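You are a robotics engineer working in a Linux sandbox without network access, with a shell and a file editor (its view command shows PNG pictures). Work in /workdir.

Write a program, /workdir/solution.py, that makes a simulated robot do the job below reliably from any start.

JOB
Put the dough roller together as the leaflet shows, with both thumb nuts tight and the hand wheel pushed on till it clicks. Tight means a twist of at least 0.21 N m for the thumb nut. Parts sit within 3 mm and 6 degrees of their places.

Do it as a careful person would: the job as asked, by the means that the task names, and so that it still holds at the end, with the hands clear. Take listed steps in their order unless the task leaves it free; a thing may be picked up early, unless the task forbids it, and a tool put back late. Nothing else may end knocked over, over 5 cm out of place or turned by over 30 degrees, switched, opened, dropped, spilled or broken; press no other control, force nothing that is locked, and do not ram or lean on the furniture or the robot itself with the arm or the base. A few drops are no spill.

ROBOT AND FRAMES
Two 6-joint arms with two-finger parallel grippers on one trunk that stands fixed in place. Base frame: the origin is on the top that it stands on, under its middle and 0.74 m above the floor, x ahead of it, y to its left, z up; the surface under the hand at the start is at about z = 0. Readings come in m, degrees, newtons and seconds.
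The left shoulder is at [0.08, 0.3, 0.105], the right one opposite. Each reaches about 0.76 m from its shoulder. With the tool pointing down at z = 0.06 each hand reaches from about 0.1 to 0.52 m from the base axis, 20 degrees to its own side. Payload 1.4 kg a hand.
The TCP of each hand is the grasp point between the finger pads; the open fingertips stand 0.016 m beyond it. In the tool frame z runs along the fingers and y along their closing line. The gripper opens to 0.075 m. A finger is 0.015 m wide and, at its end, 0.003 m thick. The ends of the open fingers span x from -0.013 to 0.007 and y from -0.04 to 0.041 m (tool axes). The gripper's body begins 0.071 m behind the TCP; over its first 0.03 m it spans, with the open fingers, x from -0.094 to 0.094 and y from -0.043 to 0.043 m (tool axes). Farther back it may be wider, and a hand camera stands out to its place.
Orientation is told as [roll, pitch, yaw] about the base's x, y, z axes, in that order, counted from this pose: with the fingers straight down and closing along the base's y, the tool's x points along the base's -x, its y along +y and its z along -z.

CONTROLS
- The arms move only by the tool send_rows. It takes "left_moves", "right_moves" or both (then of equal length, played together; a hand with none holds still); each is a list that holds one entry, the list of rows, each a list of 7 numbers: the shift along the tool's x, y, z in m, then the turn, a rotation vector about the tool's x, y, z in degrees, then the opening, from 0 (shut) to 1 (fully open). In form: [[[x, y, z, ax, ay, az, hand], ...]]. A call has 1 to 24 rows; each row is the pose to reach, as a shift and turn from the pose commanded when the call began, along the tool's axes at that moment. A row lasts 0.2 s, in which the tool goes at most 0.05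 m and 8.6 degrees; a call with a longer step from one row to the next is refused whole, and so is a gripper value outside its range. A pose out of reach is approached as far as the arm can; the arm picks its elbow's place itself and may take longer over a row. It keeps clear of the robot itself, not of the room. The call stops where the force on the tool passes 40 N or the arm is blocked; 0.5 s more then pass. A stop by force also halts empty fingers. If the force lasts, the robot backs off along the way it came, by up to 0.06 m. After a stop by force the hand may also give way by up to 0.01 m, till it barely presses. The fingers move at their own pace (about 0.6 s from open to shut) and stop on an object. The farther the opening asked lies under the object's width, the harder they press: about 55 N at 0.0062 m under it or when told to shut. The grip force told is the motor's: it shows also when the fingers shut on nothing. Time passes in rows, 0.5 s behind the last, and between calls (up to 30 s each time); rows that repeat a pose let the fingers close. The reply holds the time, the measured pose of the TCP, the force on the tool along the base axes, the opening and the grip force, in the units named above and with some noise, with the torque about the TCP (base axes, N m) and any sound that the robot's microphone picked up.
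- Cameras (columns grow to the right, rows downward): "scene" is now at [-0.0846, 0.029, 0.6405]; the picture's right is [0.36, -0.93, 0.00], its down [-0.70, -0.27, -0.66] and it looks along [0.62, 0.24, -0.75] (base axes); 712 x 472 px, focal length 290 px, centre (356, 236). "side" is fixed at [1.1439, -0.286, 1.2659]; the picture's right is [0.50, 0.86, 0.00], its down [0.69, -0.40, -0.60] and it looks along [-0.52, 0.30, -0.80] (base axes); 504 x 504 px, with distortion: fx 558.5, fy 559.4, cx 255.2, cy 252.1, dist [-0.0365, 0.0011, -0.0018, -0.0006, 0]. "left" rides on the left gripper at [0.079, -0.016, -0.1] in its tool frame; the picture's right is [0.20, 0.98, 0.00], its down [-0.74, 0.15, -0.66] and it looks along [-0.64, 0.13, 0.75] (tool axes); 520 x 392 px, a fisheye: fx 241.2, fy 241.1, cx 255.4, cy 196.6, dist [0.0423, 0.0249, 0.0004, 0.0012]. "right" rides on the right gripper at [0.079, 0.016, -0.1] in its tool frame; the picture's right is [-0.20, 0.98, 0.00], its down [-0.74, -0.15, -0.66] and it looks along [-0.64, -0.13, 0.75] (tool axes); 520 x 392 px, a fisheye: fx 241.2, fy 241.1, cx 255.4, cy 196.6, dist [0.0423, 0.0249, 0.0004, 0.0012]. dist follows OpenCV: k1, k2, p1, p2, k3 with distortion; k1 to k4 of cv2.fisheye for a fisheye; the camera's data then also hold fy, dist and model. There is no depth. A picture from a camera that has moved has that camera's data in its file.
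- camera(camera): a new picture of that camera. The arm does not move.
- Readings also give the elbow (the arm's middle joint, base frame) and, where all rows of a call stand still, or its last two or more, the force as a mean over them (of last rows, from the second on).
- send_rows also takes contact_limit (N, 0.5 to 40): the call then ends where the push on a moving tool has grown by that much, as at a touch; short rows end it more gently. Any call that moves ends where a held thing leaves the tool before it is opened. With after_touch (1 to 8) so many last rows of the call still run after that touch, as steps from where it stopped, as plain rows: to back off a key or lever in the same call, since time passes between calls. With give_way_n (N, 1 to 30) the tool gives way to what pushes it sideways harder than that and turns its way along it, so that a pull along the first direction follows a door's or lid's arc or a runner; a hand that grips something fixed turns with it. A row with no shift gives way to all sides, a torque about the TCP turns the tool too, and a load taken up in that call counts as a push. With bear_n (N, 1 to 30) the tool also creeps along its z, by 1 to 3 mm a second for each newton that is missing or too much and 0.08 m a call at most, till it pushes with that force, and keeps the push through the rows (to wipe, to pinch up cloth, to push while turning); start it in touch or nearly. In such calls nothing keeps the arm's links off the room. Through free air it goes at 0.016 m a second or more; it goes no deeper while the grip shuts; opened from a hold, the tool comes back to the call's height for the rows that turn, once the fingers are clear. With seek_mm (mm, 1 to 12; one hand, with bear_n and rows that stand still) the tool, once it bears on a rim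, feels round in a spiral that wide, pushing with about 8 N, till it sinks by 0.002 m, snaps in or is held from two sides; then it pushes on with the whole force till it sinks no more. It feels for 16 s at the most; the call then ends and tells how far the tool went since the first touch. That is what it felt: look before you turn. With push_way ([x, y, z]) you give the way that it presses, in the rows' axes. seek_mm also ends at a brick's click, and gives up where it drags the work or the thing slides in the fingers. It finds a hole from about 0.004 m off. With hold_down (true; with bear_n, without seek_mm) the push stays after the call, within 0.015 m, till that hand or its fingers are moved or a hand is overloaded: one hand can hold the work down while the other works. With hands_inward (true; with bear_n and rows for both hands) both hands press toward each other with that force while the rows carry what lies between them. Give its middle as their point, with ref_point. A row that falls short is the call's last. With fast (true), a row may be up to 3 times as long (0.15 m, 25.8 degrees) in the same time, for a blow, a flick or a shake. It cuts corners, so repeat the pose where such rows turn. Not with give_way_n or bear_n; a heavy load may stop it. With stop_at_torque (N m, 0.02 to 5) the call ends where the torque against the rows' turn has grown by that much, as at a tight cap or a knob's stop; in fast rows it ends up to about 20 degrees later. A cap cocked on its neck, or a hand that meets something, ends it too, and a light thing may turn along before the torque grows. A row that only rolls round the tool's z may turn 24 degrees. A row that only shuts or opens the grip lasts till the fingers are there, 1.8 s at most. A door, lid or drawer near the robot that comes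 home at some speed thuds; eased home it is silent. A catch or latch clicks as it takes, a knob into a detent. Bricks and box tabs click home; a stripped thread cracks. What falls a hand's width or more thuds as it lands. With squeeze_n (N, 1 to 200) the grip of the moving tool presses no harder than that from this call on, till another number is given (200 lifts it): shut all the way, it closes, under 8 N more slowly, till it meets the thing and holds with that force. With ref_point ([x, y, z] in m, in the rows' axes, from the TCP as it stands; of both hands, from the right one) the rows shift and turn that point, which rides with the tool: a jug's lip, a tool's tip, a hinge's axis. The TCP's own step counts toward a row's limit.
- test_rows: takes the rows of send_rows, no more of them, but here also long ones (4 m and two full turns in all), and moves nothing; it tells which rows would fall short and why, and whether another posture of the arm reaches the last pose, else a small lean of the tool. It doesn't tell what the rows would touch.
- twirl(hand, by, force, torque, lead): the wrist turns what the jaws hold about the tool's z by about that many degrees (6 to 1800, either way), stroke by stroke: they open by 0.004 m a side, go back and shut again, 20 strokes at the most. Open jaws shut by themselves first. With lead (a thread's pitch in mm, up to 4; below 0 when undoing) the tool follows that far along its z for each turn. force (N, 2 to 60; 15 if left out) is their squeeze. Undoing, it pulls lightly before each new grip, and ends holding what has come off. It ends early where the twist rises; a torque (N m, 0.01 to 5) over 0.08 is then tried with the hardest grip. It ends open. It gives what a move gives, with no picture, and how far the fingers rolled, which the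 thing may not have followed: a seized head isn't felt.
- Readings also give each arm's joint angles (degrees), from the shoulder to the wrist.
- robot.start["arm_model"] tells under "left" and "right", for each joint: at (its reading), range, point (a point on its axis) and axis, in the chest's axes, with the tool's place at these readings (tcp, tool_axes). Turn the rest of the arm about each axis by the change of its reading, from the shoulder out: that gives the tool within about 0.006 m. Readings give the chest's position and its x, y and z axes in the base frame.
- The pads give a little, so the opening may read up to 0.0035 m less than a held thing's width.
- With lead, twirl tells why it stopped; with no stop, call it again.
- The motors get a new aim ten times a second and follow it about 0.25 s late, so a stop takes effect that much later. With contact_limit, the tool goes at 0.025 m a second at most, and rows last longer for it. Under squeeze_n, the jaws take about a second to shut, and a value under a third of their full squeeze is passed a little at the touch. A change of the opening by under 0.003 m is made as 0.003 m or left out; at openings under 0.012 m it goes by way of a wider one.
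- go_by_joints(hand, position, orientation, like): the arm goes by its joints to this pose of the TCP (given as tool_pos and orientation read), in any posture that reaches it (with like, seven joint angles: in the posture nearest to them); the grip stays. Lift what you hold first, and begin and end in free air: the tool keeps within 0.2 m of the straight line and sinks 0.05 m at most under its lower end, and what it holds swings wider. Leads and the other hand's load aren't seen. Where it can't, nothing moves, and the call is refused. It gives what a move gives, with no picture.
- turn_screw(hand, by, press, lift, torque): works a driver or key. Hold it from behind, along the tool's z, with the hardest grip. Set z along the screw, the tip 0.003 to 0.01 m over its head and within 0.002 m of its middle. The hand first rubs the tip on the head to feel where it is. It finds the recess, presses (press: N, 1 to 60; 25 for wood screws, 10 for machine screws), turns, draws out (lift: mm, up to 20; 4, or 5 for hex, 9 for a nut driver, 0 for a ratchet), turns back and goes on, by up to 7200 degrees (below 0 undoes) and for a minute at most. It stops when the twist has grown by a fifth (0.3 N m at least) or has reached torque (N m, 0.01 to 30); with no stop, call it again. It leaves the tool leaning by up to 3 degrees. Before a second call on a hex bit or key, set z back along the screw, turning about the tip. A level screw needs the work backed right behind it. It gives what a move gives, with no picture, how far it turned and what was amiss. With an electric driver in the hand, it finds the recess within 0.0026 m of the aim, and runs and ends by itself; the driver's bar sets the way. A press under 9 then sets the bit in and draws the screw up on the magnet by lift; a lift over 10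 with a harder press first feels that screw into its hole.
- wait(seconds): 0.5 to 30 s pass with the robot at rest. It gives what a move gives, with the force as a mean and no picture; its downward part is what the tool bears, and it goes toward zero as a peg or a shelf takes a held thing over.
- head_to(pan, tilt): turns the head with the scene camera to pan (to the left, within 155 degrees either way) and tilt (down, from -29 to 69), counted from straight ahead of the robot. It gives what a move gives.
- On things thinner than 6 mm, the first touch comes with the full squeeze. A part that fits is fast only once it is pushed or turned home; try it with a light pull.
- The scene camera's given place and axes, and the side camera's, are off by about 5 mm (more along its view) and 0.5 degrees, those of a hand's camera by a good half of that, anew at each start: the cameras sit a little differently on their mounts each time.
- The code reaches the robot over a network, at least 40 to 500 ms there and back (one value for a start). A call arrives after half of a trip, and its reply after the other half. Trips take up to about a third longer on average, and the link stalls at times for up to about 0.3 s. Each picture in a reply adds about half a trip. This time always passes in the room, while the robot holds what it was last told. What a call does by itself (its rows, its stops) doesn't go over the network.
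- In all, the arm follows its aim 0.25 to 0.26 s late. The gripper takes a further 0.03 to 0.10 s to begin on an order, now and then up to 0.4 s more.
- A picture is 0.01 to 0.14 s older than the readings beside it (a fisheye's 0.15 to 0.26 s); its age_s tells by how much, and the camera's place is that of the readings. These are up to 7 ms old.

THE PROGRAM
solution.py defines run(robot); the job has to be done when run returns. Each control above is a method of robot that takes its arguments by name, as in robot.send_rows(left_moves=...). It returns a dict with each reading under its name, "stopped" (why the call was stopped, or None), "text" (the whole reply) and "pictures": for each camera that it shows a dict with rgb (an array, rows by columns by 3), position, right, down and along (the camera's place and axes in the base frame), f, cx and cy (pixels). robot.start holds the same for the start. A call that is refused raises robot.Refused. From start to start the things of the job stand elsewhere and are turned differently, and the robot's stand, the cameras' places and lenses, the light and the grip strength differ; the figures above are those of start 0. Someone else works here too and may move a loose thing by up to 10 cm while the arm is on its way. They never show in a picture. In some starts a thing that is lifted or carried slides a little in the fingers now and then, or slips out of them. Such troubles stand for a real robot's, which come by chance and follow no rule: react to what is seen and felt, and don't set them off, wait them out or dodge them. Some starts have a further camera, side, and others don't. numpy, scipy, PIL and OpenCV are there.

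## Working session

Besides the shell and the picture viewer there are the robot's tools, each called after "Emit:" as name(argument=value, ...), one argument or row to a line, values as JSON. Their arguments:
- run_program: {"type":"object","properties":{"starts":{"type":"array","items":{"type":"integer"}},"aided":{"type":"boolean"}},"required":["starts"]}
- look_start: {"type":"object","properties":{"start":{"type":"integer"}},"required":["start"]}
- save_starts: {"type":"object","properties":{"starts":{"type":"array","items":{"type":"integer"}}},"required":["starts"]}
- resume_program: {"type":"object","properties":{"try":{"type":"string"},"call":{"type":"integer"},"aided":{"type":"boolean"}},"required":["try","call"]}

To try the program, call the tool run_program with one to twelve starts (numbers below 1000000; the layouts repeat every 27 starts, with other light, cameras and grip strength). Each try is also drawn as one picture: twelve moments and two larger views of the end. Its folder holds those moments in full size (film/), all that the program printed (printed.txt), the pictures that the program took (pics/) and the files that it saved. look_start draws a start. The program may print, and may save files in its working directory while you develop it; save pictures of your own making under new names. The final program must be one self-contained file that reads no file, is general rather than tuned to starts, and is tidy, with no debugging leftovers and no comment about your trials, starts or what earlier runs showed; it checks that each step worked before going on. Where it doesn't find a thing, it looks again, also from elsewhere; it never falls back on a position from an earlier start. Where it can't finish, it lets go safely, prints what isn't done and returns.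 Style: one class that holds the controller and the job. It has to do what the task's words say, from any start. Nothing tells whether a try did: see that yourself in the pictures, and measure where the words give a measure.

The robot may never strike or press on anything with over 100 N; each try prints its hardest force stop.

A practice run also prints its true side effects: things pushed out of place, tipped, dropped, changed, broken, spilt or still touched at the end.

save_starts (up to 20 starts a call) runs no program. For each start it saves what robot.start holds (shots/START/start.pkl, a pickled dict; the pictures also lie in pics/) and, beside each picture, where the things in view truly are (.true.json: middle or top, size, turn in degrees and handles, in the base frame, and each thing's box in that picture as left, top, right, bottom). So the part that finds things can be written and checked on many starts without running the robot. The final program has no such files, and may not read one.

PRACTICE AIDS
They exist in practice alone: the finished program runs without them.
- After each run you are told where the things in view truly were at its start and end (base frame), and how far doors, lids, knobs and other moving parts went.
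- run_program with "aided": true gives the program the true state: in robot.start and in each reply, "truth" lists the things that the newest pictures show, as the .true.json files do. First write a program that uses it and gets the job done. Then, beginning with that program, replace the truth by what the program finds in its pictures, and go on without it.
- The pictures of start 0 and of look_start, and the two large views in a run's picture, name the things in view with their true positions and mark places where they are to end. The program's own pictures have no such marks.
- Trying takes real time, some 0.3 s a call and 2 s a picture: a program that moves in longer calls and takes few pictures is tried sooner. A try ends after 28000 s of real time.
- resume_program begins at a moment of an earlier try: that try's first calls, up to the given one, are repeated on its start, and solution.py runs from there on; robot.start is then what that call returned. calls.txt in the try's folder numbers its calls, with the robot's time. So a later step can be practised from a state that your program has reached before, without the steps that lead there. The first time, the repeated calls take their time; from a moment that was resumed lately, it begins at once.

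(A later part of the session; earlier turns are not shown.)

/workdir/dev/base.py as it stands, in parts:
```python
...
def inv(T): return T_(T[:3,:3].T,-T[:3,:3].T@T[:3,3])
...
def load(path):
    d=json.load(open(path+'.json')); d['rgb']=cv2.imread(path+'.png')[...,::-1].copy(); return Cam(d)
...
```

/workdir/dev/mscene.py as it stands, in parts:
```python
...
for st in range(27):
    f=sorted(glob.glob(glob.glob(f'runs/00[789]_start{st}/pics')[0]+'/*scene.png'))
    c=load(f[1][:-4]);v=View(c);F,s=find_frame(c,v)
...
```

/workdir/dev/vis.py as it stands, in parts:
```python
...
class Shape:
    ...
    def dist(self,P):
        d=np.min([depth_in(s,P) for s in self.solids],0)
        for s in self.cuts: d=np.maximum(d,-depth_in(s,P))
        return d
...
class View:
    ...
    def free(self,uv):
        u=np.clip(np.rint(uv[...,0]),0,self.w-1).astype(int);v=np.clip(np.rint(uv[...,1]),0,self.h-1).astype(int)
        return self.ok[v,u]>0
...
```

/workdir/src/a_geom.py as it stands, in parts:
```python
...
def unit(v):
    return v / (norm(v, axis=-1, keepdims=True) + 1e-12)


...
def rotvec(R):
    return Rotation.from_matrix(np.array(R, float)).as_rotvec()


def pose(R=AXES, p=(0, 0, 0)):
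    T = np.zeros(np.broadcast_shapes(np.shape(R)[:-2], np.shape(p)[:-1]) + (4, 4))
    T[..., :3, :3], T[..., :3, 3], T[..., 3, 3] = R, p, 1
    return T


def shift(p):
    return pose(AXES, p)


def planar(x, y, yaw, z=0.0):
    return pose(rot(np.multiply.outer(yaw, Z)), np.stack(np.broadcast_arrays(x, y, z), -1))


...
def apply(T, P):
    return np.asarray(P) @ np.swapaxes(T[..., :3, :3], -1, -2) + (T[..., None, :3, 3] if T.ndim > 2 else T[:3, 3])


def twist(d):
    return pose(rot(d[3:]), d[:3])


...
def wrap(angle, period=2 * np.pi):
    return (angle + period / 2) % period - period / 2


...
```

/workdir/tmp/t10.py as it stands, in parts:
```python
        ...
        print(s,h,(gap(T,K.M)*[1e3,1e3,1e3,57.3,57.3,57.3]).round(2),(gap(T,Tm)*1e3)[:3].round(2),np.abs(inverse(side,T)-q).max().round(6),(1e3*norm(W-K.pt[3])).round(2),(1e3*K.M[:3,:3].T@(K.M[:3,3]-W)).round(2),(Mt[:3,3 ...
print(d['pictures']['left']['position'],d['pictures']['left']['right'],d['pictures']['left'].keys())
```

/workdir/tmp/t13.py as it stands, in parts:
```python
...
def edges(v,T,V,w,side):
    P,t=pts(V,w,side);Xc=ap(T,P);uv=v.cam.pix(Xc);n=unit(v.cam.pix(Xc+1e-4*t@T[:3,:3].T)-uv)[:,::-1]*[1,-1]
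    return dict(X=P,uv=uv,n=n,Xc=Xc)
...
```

View /workdir/tmp/a.png

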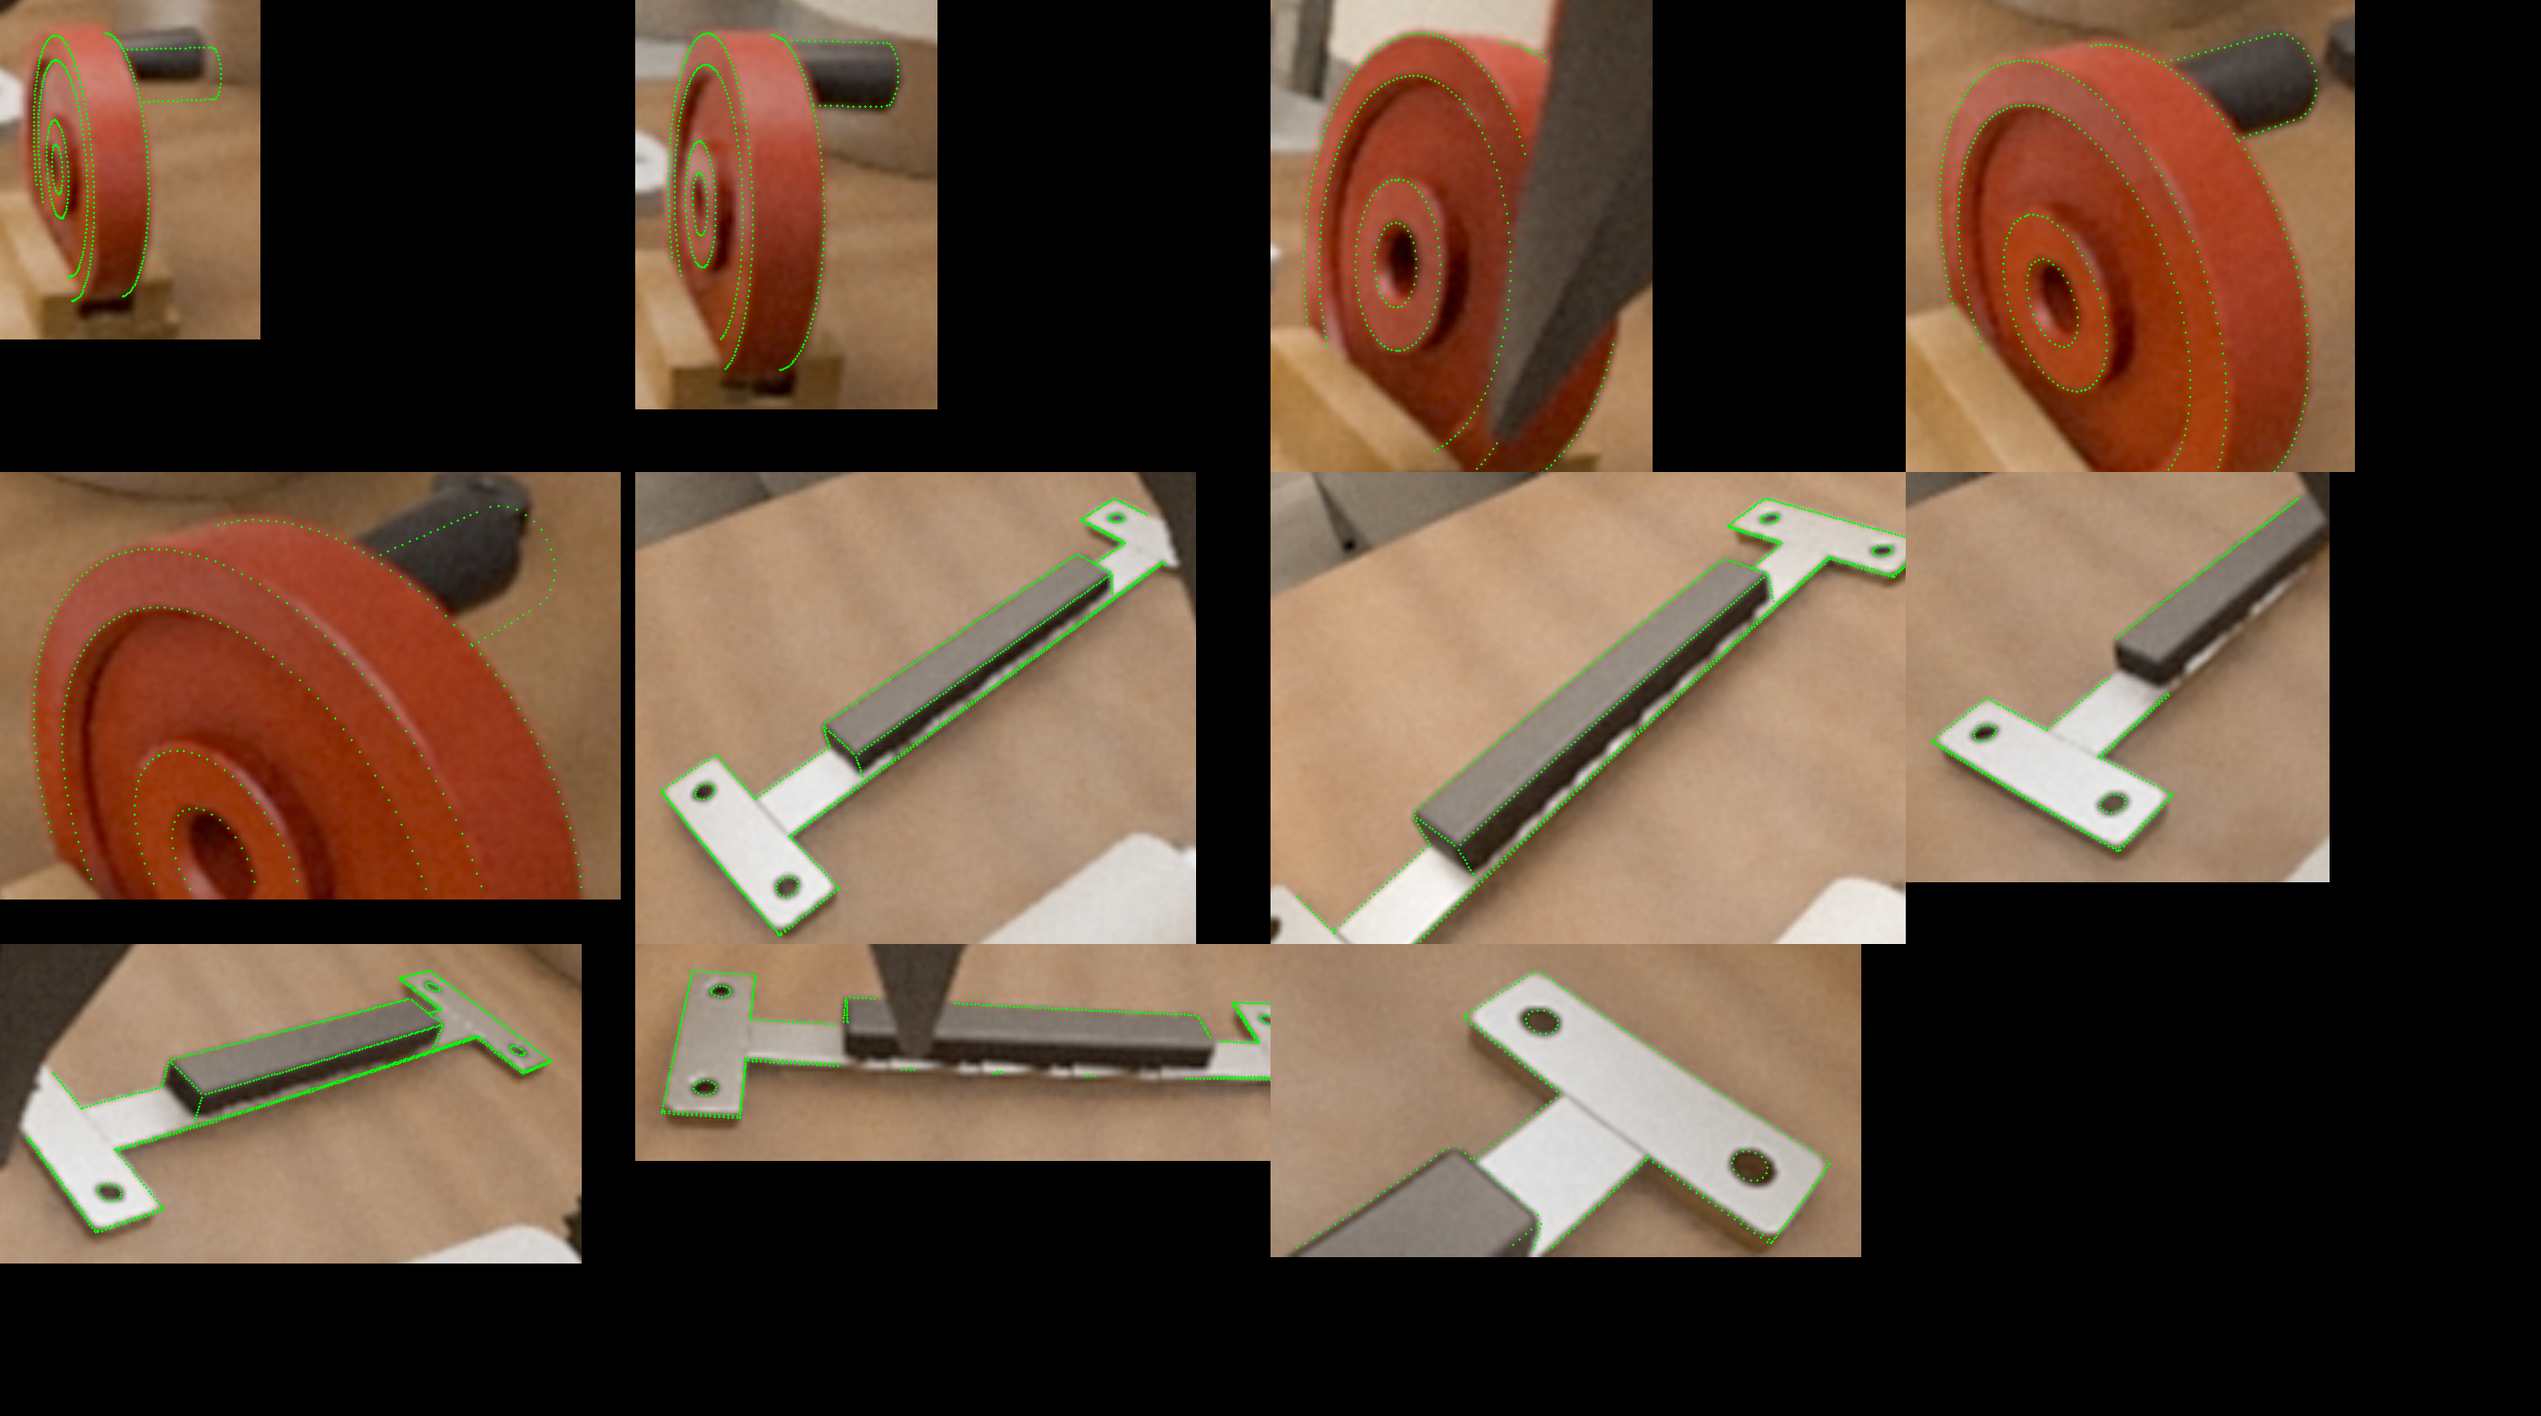

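```bash
cd /workdir; cat > src/b_shape.py <<'E'
# ---------------------------------------------------------------- solids and their edges

PLAIN, WHITE, RED, BLUE, BLACK, BRASS = range(6)


def box(x0, x1, y0, y1, z0, z1, tint=PLAIN, fillet=0.0, weight=1.0):
    a, b = np.array([x0, y0, z0]) / 1e3, np.array([x1, y1, z1]) / 1e3
    return Record(mid=(a + b) / 2, half=np.abs(b - a) / 2, axis=None, tint=tint, fillet=fillet / 1e3,
                  weight=weight, cut=False)


def rod(axis, u, v, radius, low, high, tint=PLAIN, weight=1.0, cut=False):
    """A cylinder along a coordinate axis; u and v are its other two coordinates."""
    return Record(mid=np.insert([u / 1e3, v / 1e3], axis, (low + high) / 2e3),
                  half=np.insert([radius / 1e3] * 2, axis, abs(high - low) / 2e3),
                  axis=axis, tint=tint, fillet=0.0, weight=weight, cut=cut)


def clearance(solid, P):
    """Signed distance of points from a solid."""
    d = np.abs(P - solid.mid)
    if solid.axis is None:
        d = d - solid.half
    else:
        k, i, j = solid.axis, (solid.axis + 1) % 3, (solid.axis + 2) % 3
        d = np.stack([d[..., k] - solid.half[k], np.hypot(d[..., i], d[..., j]) - solid.half[i]], -1)
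    return norm(np.maximum(d, 0), axis=-1) + np.minimum(d.max(-1), 0)


def distance(shape, P):
    d = np.min([clearance(s, P) for s in shape.solids], 0)
    for s in shape.cuts:
        d = np.maximum(d, -clearance(s, P))
    return d


def edge_samples(solid, step):
    """Rows of place, tangent, the two faces' normals, rounding radius, flank (of a rod) and weight."""
    mid, half, fillet, rows = solid.mid, solid.half, solid.fillet, []

    def spread(length):
        count = max(2, round(length / step))
        return (2 * np.arange(count)[:, None] + 1) / count - 1

    def add(P, tangent, first, second, radius, flank):
        rows.append(np.hstack([np.broadcast_to(a, (len(P), np.shape(a)[-1]))
                               for a in (P, tangent, first, second, [radius, flank, solid.weight])]))

    for k in range(3) if solid.axis is None else [solid.axis]:
        e, u, v = np.roll(AXES, -k, 0)
        along = mid + spread(2 * half[k]) * (half[k] - fillet) * e
        for a in (-1, 1):
            if solid.axis is None:
                for b in (-1, 1):
                    add(along + (a * u + b * v) * (half - fillet), e, a * u, b * v, fillet, 0)
                continue
            radius = half @ u
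            angle = np.pi * spread(max(2 * np.pi * radius, 10 * step))
            out = np.cos(angle) * u + np.sin(angle) * v
            add(mid + a * half * e + radius * out, np.cross(e, out), a * e, -out if solid.cut else out, 0, 0)
            if not solid.cut:
                add(along, e, u, v, radius, a)
    return np.vstack(rows)


def shape_of(parts, step=0.002):
    """A model: its solids, and points on the edges that remain when they are joined."""
    shape = Record(solids=[s for s in parts if not s.cut], cuts=[s for s in parts if s.cut], step=step, outlines={})
    rows = np.vstack([edge_samples(s, step) for s in parts if s.weight])
    first, second, radius, flank = rows[:, 6:9], rows[:, 9:12], rows[:, 12:13], rows[:, 13]
    corner = rows[:, :3] + radius * (first + second)
    filled = [distance(shape, corner + 1.5e-4 * (a * first + b * second)) < 0 for a, b in product((-1, 1), repeat=2)]
    rows = rows[(flank != 0) | filled[0] & (np.sum(filled, 0) % 2 == 1)]
    shape.P, shape.tangent, shape.first, shape.second = (rows[:, k:k + 3] for k in (0, 3, 6, 9))
    shape.radius, shape.flank, shape.weight = rows[:, 12:].T
    shape.mid = np.array([s.mid for s in shape.solids])
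    shape.half = np.array([s.half - 0.4 * s.fillet - 1e-4 for s in shape.solids])
    shape.round = np.array([(np.arange(3) != s.axis) & (s.axis is not None) for s in shape.solids])
    shape.tint = np.array([s.tint for s in shape.solids])
    low, high = (shape.mid - shape.half).min(0), (shape.mid + shape.half).max(0)
    shape.centre, shape.extent = (low + high) / 2, (high - low) / 2
    return shape


def ray_hits(shape, eye, rays):
    """How far along each ray (in its own length) it enters each solid; inf where it misses."""
    start, rays = eye - shape.mid, np.where(np.abs(rays) < 1e-9, 1e-9, rays)
    near, far = -np.inf, np.inf
    for k in range(3):
        middle, width = -start[:, k] / rays[:, k:k + 1], shape.half[:, k] / np.abs(rays[:, k:k + 1])
        near, far = np.maximum(near, middle - width), np.minimum(far, middle + width)
    rods = shape.round.any(1)
    if rods.any():
        plane, start = shape.round[rods], start[rods]
        a, b = rays ** 2 @ plane.T, rays @ (start * plane).T
        square = b * b - a * ((start ** 2 * plane).sum(1) - (shape.half[rods] * plane).max(1) ** 2)
        root = np.sqrt(np.maximum(square, 0))
        near[:, rods] = np.where(square > 0, np.maximum(near[:, rods], (-b - root) / a), np.inf)
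        far[:, rods] = np.minimum(far[:, rods], (root - b) / a)
    return np.where((near < far) & (far > 0), near, np.inf)


def seen_edges(shape, eye):
    """The edge points that the shape itself doesn't hide: index, place, outward direction."""
    sight = shape.P - eye
    faces = (shape.first * sight).sum(1) < 0, (shape.second * sight).sum(1) < 0
    out, ridge = unit(np.cross(shape.tangent, sight)), unit(shape.first + shape.second)
    out *= np.where(shape.flank != 0, shape.flank, np.sign((out * ridge).sum(1) + 1e-12))[:, None]
    rim = (faces[0] != faces[1]) | (shape.flank != 0)
    P = shape.P + shape.radius[:, None] * np.where(rim[:, None], out, ridge)
    index = np.flatnonzero(faces[0] | rim)
    rays = P[index] - eye
    index = index[ray_hits(shape, eye, rays).min(1) > 1 - 6e-4 / norm(rays, axis=1)]
    return index, P[index], out[index]


def outline(shape, eye, count=80):
    """Points where a coloured solid ends, seen from about there: place, outward direction, tint."""
    direction, level = np.round(4 * unit(eye - shape.centre)), round(2 * np.log2(norm(eye - shape.centre)))
    key = (*direction, level)
    if key not in shape.outlines:
        eye = shape.centre + unit(direction + 0.01) * 2 ** (level / 2)
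        index, P, out = seen_edges(shape, eye)
        hits = [ray_hits(shape, eye, P + way * 0.002 * out - eye) for way in (-1, 1)]
        inner, outer = (np.where(np.isfinite(h.min(1)), shape.tint[h.argmin(1)], PLAIN) for h in hits)
        share = norm(np.cross(shape.tangent[index], unit(P - eye)), axis=1) * (inner != PLAIN) * (inner != outer)
        pick = np.searchsorted(np.cumsum(share), (np.arange(count) + 0.5) / count * share.sum())
        shape.outlines[key] = np.column_stack([P, out, inner])[pick] if len(P) else np.zeros((count, 7))
    return shape.outlines[key]


E
cat > src/c_models.py <<'E'
# ---------------------------------------------------------------- the things, in millimetres
# Each is modelled as it sits in the roller: x away from the robot, y along the rollers to the gears, z up.

CHEEK, STUD, PLATE_X, PLATE_Y = 116.0, 28.3, 68.0, 80.5
SLOT_FLOOR, POST_TOP, STUD_TOP, PIN_TOP, REST_TOP, REST_PIN_TOP = 46.6, 135.7, 159.1, 145.1, 75.4, 86.8
BRASS_HEIGHT, BLUE_HEIGHT, BRIDGE_PLATE = 20.4, 48.5, 6.0


def frame_solids():
    solids = [box(-104, 104, -140, 140, 0, 4, WHITE)]
    for s in (-1, 1):
        solids += [box(-39.3, 39.3, s * 108, s * 124, 4, SLOT_FLOOR, RED, 0.7),
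                   box(s * 34.7, s * 39.6, -108, 108, 4, 36.6, RED, 0.5),
                   rod(2, STUD, s * CHEEK, 3.9, POST_TOP, STUD_TOP), rod(2, -STUD, s * CHEEK, 3, POST_TOP, PIN_TOP)]
        for r in (-1, 1):
            solids += [box(r * 16, r * 39.3, s * 108, s * 124, SLOT_FLOOR, POST_TOP, RED, 0.7),
                       box(r * 48, r * 88.2, s * 72.9, s * 88.2, 4, REST_TOP, PLAIN, 0.6),
                       rod(2, r * PLATE_X, s * PLATE_Y, 3, REST_TOP, REST_PIN_TOP)]
    return solids


def block_solids(height, tint, grooves):
    return ([box(-15, 15, -9, 9, 0, height, tint, 0.3)]
            + [box(-21, 21, s * 9, s * 13, 0, height, tint, 0.3) for s in (-1, 1)]
            + [rod(1, 0, z, 6.8, -13, 13, cut=True) for z in grooves])


def roller_solids(stub):
    return [rod(1, 0, 0, 22, -95, 95, WHITE), rod(1, 0, 0, 12.6, -102, 102), rod(1, 0, 0, 5.5, -stub, 138),
            rod(1, 0, 0, 24, 138, 147, BLACK, 0.05)]


def bridge_solids():
    solids = [box(-11.3, 11.3, -103.7, 103.7, 5, 6, WHITE), box(-10.9, 10.9, -69.5, 69.5, 6, 19.5, BLACK, 0.7)]
    for s in (-1, 1):
        solids += [box(-40.7, 40.7, s * 103.7, s * 128.3, 5, 6, WHITE), box(-40.7, 40.7, s * 103.7, s * 128.3, 0, 4.5, weight=0)]
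        solids += [rod(2, r * STUD, s * CHEEK, 4.8, 5, 6, cut=True) for r in (-1, 1)]
    return solids


SHAPES = {
    "frame": shape_of(frame_solids()),
    "bearing": shape_of(block_solids(BRASS_HEIGHT, BRASS, [BRASS_HEIGHT]), 0.001),
    "cap": shape_of(block_solids(BRASS_HEIGHT, BRASS, [0]), 0.001),
    "block": shape_of(block_solids(BLUE_HEIGHT, BLUE, [0, BLUE_HEIGHT]), 0.001),
    "drive roller": shape_of(roller_solids(156)),
    "upper roller": shape_of(roller_solids(132)),
    "bridge": shape_of(bridge_solids(), 0.0015),
    "nut": shape_of([rod(2, 0, 0, 14.5, 0, 10.5, BLACK), rod(2, 0, 0, 4, 0, 10.5, cut=True)], 0.001),
    "plate": shape_of([box(-27.8, 27.8, -96.3, 96.3, 0, 10, WHITE, 0.3)]
                      + [rod(2, 0, s * PLATE_Y, 4.2, 0, 10, cut=True) for s in (-1, 1)], 0.0015),
    "wheel": shape_of([rod(1, 0, 0, 42, -8, 8, RED), rod(1, 0, 0, 15.5, -9, 9, RED), rod(1, 0, 0, 7.7, -9, 9, cut=True),
                       rod(1, 0, 33, 8, -37, -8, BLACK)] + [rod(1, 0, 0, 34.3, s * 7, s * 8, cut=True) for s in (-1, 1)], 0.0015),
    "leaflet": shape_of([box(0, 2, -210, 210, 0, 240, WHITE)], 0.006),
}

# How each thing stands at the start, above its place on the table.
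RESTS = {kind: np.eye(4) for kind in SHAPES} | {
    "drive roller": shift(0.035 * Z), "upper roller": shift(0.035 * Z), "wheel": shift(0.05 * Z),
    "leaflet": pose(rot(rad(30) * Y))}

# The left hand's camera in the tool frame, and its fingers' outlines from their inner faces. The right is mirrored.
MOUNT = pose(Rotation.from_matrix([[0.20282, -0.73845, -0.64308], [0.97922, 0.15315, 0.13296],
                                   [0.0003, -0.65669, 0.75416]]).as_matrix(), [0.07905, -0.0161, -0.1001])
FINGERS = np.array([
    [[5.6, 24.3, -68.0], [7.1, 22.7, -49.3], [7.1, 7.1, -12.4], [7.3, 2.5, 12.9],
     [-4.0, 0.3, 15.3], [-19.7, 0.5, -2.1], [-45.7, 2.0, -33.2], [-80.0, 2.0, -68.0]],
    [[6.6, -25.0, -61.5], [6.8, -24.9, -54.4], [6.6, -7.4, -12.3], [7.1, -2.8, 11.7],
     [-3.0, 0.2, 14.4], [-20.8, -0.3, -2.9], [-51.7, -1.9, -46.6], [-80.0, -2.0, -68.0]]]) / 1e3
FULL_OPENING = 0.075


E
cat > src/d_vision.py <<'E'
# ---------------------------------------------------------------- pictures

def ramp(value, zero, one):
    return np.clip((value - zero) / (one - zero), 0, 1)


def view_of(picture):
    """A picture made ready for fitting: its lens, its colours, and where it is usable."""
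    rgb = picture["rgb"].astype(np.float32)
    axes = np.array([picture["right"], picture["down"], picture["along"]], float).T
    view = Record(pose=pose(rot(rotvec(axes)), picture["position"]), fisheye=picture.get("model") == "fisheye",
                  focal=np.array([picture["f"], picture.get("fy", picture["f"])]),
                  centre=np.array([picture["cx"], picture["cy"]]), dist=picture.get("dist"), rgb=picture["rgb"])
    view.colour = cv2.GaussianBlur(rgb @ np.float32([[1 / 3, 1.2, 0.5], [1 / 3, -1.2, 0.5], [1 / 3, 0, -1]]), (0, 0), 0.6)
    view.free = np.zeros(rgb.shape[:2], np.uint8)
    view.free[2:-2, 2:-2] = 1
    if view.fisheye:
        view.free[norm(np.indices(rgb.shape[:2]).T - view.centre[::-1], axis=-1).T > 268] = 0
    r, g, b = np.moveaxis(np.log(cv2.GaussianBlur(rgb, (0, 0), 0.8) + 25), -1, 0)
    light, red, yellow = (r + g + b) / 3, 1.6 * (r - g), 1.2 * ((r + g) / 2 - b)
    wood = np.float32((red > 0.22) & (red < 0.8) & (yellow > 0.25) & (yellow < 1.0) & (view.free > 0))
    wide = [cv2.GaussianBlur(cv2.resize(wood * a, None, fx=0.25, fy=0.25, interpolation=cv2.INTER_AREA), (0, 0), 6)
            + 0.01 * np.median(a[wood > 0] if wood.any() else a) for a in (light, red, yellow, 1 + 0 * light)]
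    table = [cv2.resize(a / wide[3], rgb.shape[1::-1]) for a in wide[:3]]
    light, hue = light - table[0], (red + yellow) / (table[1] + table[2])
    view.tints = np.zeros((6,) + rgb.shape[:2], np.float32)
    view.tints[WHITE] = ramp(hue, 0.7, 0.45) * ramp(hue, -0.5, -0.25) * ramp(light, -0.25, 0.0)
    view.tints[RED] = ramp(red - table[1], 0.2, 0.45) * ramp(red - yellow, 0.1, 0.3)
    view.tints[BLUE] = ramp(yellow, 0.1, -0.15)
    view.tints[BLACK] = ramp(hue, 0.75, 0.5) * ramp(yellow, -0.2, -0.05) * ramp(light, 0.0, -0.2)
    odd = np.maximum(ramp(yellow - table[2], 0.12, 0.35), ramp(light, 0.1, 0.25)) * ramp(hue, 0.25, 0.45)
    view.tints[BRASS] = odd * (1 - view.tints[RED] * ramp(light, -0.9, -0.6))
    return view


def project(view, P):
    """Pixels of points in the camera's frame."""
    if not view.fisheye:
        return P[..., :2] / np.maximum(P[..., 2:], 1e-3) * view.focal + view.centre
    off = np.hypot(P[..., 0], P[..., 1]) + 1e-12
    angle = np.minimum(np.arctan2(off, P[..., 2]), 1.4)
    bent = angle * np.polyval([*view.dist[::-1], 1], angle * angle)
    return P[..., :2] * (bent / off)[..., None] * view.focal + view.centre


def sample(image, pixels):
    flat = pixels.astype(np.float32).reshape(len(pixels), -1, 2)
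    return cv2.remap(image, flat, None, cv2.INTER_LINEAR).reshape(pixels.shape[:-1] + image.shape[2:])


def finger_lines(side, width):
    return (FINGERS + np.array([[Y], [-Y]]) * width / 2) * [1, side, 1]


def hide_hand(view, side, width, mount):
    """Marks the fingers and the gripper's body as unusable."""
    body = np.array([[8, -62, -68], [8, 0, -68], [8, 62, -68], [8, 62, -110], [8, -62, -110]]) / 1e3
    back = np.array([[6, 0, 0], [-90, 0, 0]]) / 1e3
    for corners in (*finger_lines(side, width), body, *(line[0] + np.vstack([back, back * [1, 0, 0] - [0, line[0, 1], 0]])
                                                        for line in finger_lines(side, width))):
        share = np.linspace(0, 1, 5)[:, None, None]
        P = (corners * share + np.roll(corners, 1, 0) * (1 - share))[::-1].swapaxes(0, 1)[::-1].reshape(-1, 3)
        pixels = np.int32(project(view, apply(inv(mount), P)).round())
        hull = cv2.convexHull(pixels)
        cv2.fillPoly(view.free, [hull], 0)
        cv2.polylines(view.free, [hull], True, 0, 4)


def edges_in(view, shape, T, others=()):
    """The visible edge points of a shape at pose T; `others` are (shape, pose) that may hide them. Camera frame."""
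    index, P, _ = seen_edges(shape, inv(T)[:3, 3])
    rays = apply(T, P)
    keep = np.flatnonzero(sample(view.free, project(view, rays)) > 0) if len(P) else index
    for other, where in others:
        back = inv(where)
        keep = keep[ray_hits(other, back[:3, 3], rays[keep] @ back[:3, :3].T).min(1) > 0.997]
    return P[keep], shape.tangent[index[keep]] * shape.step, shape.weight[index[keep]]


def match(view, pixels, normals, reach):
    """The offset along each normal to the likeliest edge in the picture, and how clear that edge is."""
    step = 0.5 if reach < 4 else 1.0
    across = np.arange(-reach - 1.5 * step - 0.5, reach + 1.5 * step + 0.51, step)
    along = np.multiply.outer([-1.0, 0, 1], normals[:, ::-1] * [1, -1]).swapaxes(0, 1)
    strip = sample(view.colour, pixels[:, None, None] + across[:, None, None] * normals[:, None, None] + along[:, None]).mean(2)
    k = round(1 / step)
    slope = norm(strip[:, k:] - strip[:, :-k], axis=-1) / (strip[..., 0].mean(1, keepdims=True) + 25)
    across = (across[k:] + across[:-k]) / 2
    peak = (slope[:, 1:-1] >= slope[:, 2:]) & (slope[:, 1:-1] > slope[:, :-2])
    best = (peak * np.sqrt(np.minimum(slope[:, 1:-1], 0.2)) * np.exp(-(across[1:-1] / reach) ** 2)).argmax(1) + 1
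    rows = np.arange(len(best))
    a, b, c = (slope[rows, best + k] for k in (-1, 0, 1))
    offset = across[best] + step * np.clip(0.5 * (a - c) / (a - 2 * b + c - 1e-9), -0.5, 0.5)
    return offset, ramp(b, 0.015, 0.075) * peak[rows, best - 1] * (sample(view.free, pixels + offset[:, None] * normals) > 0)


def align(view, edges, T, prior, spread, reaches):
    """Moves pose T till the edge points lie on the picture's edges. `spread` is the prior's covariance."""
    P, tangent, weight = edges
    if len(P) < 8:
        return Record(pose=T, quality=0.0, support=0.0, information=np.zeros((6, 6)))
    stiffness = np.linalg.inv(spread)
    for reach in reaches:
        Q = apply(T, P)
        pixels = project(view, Q)
        run = (project(view, Q + 0.01 * tangent @ T[:3, :3].T) - pixels) * 100
        normals = unit(run)[:, ::-1] * [1, -1]
        offset, clear = match(view, pixels, normals, reach)
        share = weight * np.minimum(1, norm(run, axis=1) / 2)
        slope = np.stack([((project(view, Q + 1e-5 * e) - pixels) * normals).sum(1) * 1e5 for e in T[:3, :3].T], 1)
        J = np.hstack([slope, np.cross(P, slope)])
        back, d = gap(np.eye(4), inv(T) @ prior), np.zeros(6)
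        for scale in (0.6, 0.6, 0.25, 0.25, 0.25):
            trust = share * clear / (1 + ((offset - J @ d) / max(0.5, reach * scale)) ** 2) ** 2
            information = (J.T * trust) @ J
            d = np.linalg.solve(information + stiffness, J.T @ (trust * offset) + stiffness @ back)
        T = T @ twist(d)
    support = (share * clear * (np.abs(offset - J @ d) < 0.8)).sum()
    return Record(pose=T, quality=support / share.sum(), support=support, information=information)


def fit(view, shape, T, spread, others=(), prior=None):
    prior = T if prior is None else prior
    for reaches in ((4, 3, 3), (2, 2, 1.5)):
        found = align(view, edges_in(view, shape, T, others), T, prior, spread, reaches)
        T = found.pose
    return found


def agreement(view, shape, poses, depth):
    """For each pose (camera frame), how well the colours change across the shape's outline."""
    eyes = inv(poses)[:, :3, 3] - shape.centre
    _, first, group = np.unique(np.round(np.column_stack([4 * unit(eyes), 2 * np.log2(norm(eyes, axis=1))])),
                                axis=0, return_index=True, return_inverse=True)
    marks = np.float32([outline(shape, eye + shape.centre) for eye in eyes[first]])[group]
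    poses, stack, score, usable = np.float32(poses), view.tints.reshape(6, -1), 0, True
    height, width = view.free.shape
    for way in (-1, 1):
        pixels = project(view, apply(poses, marks[..., :3] + way * depth * marks[..., 3:6]))
        cell = np.int32(np.clip(pixels[..., 1] + 0.5, 0, height - 1)) * width + np.int32(np.clip(pixels[..., 0] + 0.5, 0, width - 1))
        score, usable = score - way * stack[marks[..., 6].astype(int), cell], usable & (view.free.ravel()[cell] > 0)
    return (score * usable).sum(1) / np.maximum(usable.sum(1), 0.6 * usable.shape[1])


def climb(view, shape, poses, spread, rounds=5, count=300):
    """A random search round these poses (camera frame), narrowing as it goes. Gives the best and its score."""
    random, root = np.random.default_rng(0), np.linalg.cholesky(spread + 1e-14 * np.eye(6))
    pixel = norm(apply(poses[0], shape.centre)) / view.focal[0]
    reach = np.sqrt(np.diag(spread)[:3].max() + np.diag(spread)[3:].max() * shape.extent.max() ** 2 / 2)
    for k in range(rounds):
        steps = random.normal(size=(count, 6)) @ root.T * 0.55 ** k
        poses = np.concatenate([poses, poses[np.arange(count) % len(poses)] @ pose(rot(steps[:, 3:]), steps[:, :3])])
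        score = agreement(view, shape, poses, float(np.clip(reach * 0.55 ** k / 2, 1.5 * pixel, 0.008)))
        poses = poses[np.argsort(-score)[:8]]
    return poses[0], score.max()


def variance(*sigma):
    """A pose's covariance from its spread: three lengths in mm, three angles in degrees."""
    return np.diag(np.r_[np.array(sigma[:3]) / 1e3, rad(sigma[3:])] ** 2)


def spot(view, kind, centre, radius, count):
    """Looks for things of a kind that stand on the table round `centre`. Gives fits in the base frame, best first."""
    shape, rest, eye = SHAPES[kind], RESTS[kind], inv(view.pose)
    size = norm(shape.extent[:2])
    step = float(np.clip(size / 6, 0.005, 0.012))
    grid = np.stack(np.meshgrid(*[np.arange(-radius, radius + step, step)] * 2), -1).reshape(-1, 2) + centre[:2]
    main = max(shape.solids, key=lambda s: (s.tint != PLAIN) * s.half.prod() * (norm(s.mid[:2]) < 0.02))
    pixels = project(view, apply(eye, np.column_stack([grid, 0 * grid[:, 0] + apply(rest, main.mid)[2]])))[:, None]
    grid = grid[(sample(view.tints[main.tint], pixels) * sample(view.free, pixels))[:, 0] > 0.3] if kind != "leaflet" else grid
    period = {"nut": 0.1, "bearing": np.pi, "cap": np.pi, "block": np.pi, "plate": np.pi, "bridge": np.pi}.get(kind, 2 * np.pi)
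    yaws = np.arange(-period / 2, period / 2, min(1.6 * step / size, 0.5))
    if not len(grid):
        return []
    random = np.random.default_rng(0)
    pick = random.permutation(len(grid) * len(yaws))[:24000]
    spots = np.column_stack([grid[pick // len(yaws)], yaws[pick % len(yaws)]])
    poses = eye @ planar(*spots.T) @ rest
    score = np.concatenate([agreement(view, shape, poses[k:k + 3000], min(0.8 * step, 0.008)) for k in range(0, len(poses), 3000)])
    turn = np.degrees(yaws[1] - yaws[0]) if len(yaws) > 1 else 0.1
    level = np.kron(np.eye(2), rest[:3, :3].T)
    found = []
    while len(found) < count and score.max() > 0.15:
        close = norm(spots[:, :2] - spots[score.argmax(), :2], axis=1) < max(0.03, 0.4 * size)
        tries, left = [], np.where(close, score, -1)
        while len(tries) < 3 and left.max() > 0.7 * score.max():
            best = left.argmax()
            T, colour = climb(view, shape, poses[best:best + 1], level @ variance(*[step * 1e3] * 2, 1.5, 0, 0, turn) @ level.T, 4, 150)
            tries.append(fit(view, shape, T, level @ variance(5, 5, 2, 0.5, 0.5, 8) @ level.T))
            tries[-1].colour = colour
            left[np.abs(wrap(spots[:, 2] - spots[best, 2], period)) < 0.6] = -1
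        found.append(max(tries, key=lambda f: f.quality + f.colour))
        found[-1].pose = view.pose @ found[-1].pose
        score[close] = -1
    return sorted(found, key=lambda f: -f.quality - f.colour)


E
cat > dev/lib.py <<'E'
import glob,json,pickle,sys,time
for _f in sorted(glob.glob('/workdir/src/*.py')): exec(compile(open(_f).read(),_f,'exec'))
np.set_printoptions(suppress=True,linewidth=170,precision=4)
def picture(path):
    d=json.load(open(path+'.json')); d['rgb']=cv2.imread(path+'.png')[...,::-1].copy(); return d
def sheet(ims,cols,out,gamma=1):
    h=max(i.shape[0] for i in ims);w=max(i.shape[1] for i in ims);rows=-(-len(ims)//cols)
    W=np.zeros((rows*h,cols*w,3),np.uint8)
    for k,im in enumerate(ims): W[k//cols*h:k//cols*h+im.shape[0],k%cols*w:k%cols*w+im.shape[1]]=im
    cv2.imwrite(out,(255*(W[...,::-1]/255.)**gamma).astype(np.uint8))
COLS=[(0,255,0),(0,255,255),(255,0,255),(255,255,0)]
def draw(view,items,sc=2,crop=None,occ=True):
    "items: (shape, pose in camera frame)"
    im=cv2.resize(view.rgb,None,fx=sc,fy=sc,interpolation=cv2.INTER_CUBIC);im=(255*(im/255.)**.8).astype(np.uint8);us=[]
    for k,(sh,T) in enumerate(items):
        P=edges_in(view,sh,T,[it for j,it in enumerate(items) if j!=k] if occ else ())[0]
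        if not len(P): us.append(np.zeros((0,2)));continue
        uv=project(view,apply(T,P));us.append(uv)
        for u in (uv+.5)*sc-.5: cv2.circle(im,(int(round(u[0])),int(round(u[1]))),0 if sc<4 else 1,COLS[k%4],-1)
    if crop is not None and len(us[0]):
        lo=np.maximum((us[0].min(0)-crop)*sc,0).astype(int);hi=((us[0].max(0)+crop)*sc).astype(int);im=im[lo[1]:hi[1],lo[0]:hi[0]]
    return im[::-1,::-1].copy() if view.fisheye else im
def tintim(v):
    C=np.array([[0,0,0],[255,255,255],[255,0,0],[0,80,255],[0,200,0],[255,200,0]]);im=np.clip(np.tensordot(v.tints,C,(0,0)),0,255).astype(np.uint8);im[v.free==0]//=4;im[v.free==0]+=40
    return im[::-1,::-1].copy() if v.fisheye else im
def scenes(st): return [f[:-4] for f in sorted(glob.glob(glob.glob(f'/workdir/runs/00[789]_start{st}/pics')[0]+'/*scene.png'))]
E
cat > tmp/t16.py <<'E'
exec(open('dev/lib.py').read())
ims=[]
for st in (0,5,8,11):
    v=view_of(picture(scenes(st)[1]));ims.append(tintim(v)[60:452,90:610])
for n,w in (('112_left',.075),('097_left',.075),('054_left',0),('143_right',.075),('154_right',.075),('122_left',.075),('068_left',0),('026_left',0)):
    v=view_of(picture('runs/010_start0/pics/'+n));side=1 if 'left' in n else -1
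    Dd=pickle.load(open('tmp/fing.pkl','rb'))[1][0 if side==1 else 1]
    m=np.diag([1,side,1,1])@MOUNT@np.diag([side,1,1,1]);m=inv(twist(Dd))@m;m[:3,3]+=[-.00048,0,.00095]
    hide_hand(v,side,w,m);ims.append(tintim(v))
sheet(ims,4,'tmp/a.png')
E
python3 tmp/t16.py
```

```text
(no output)
```

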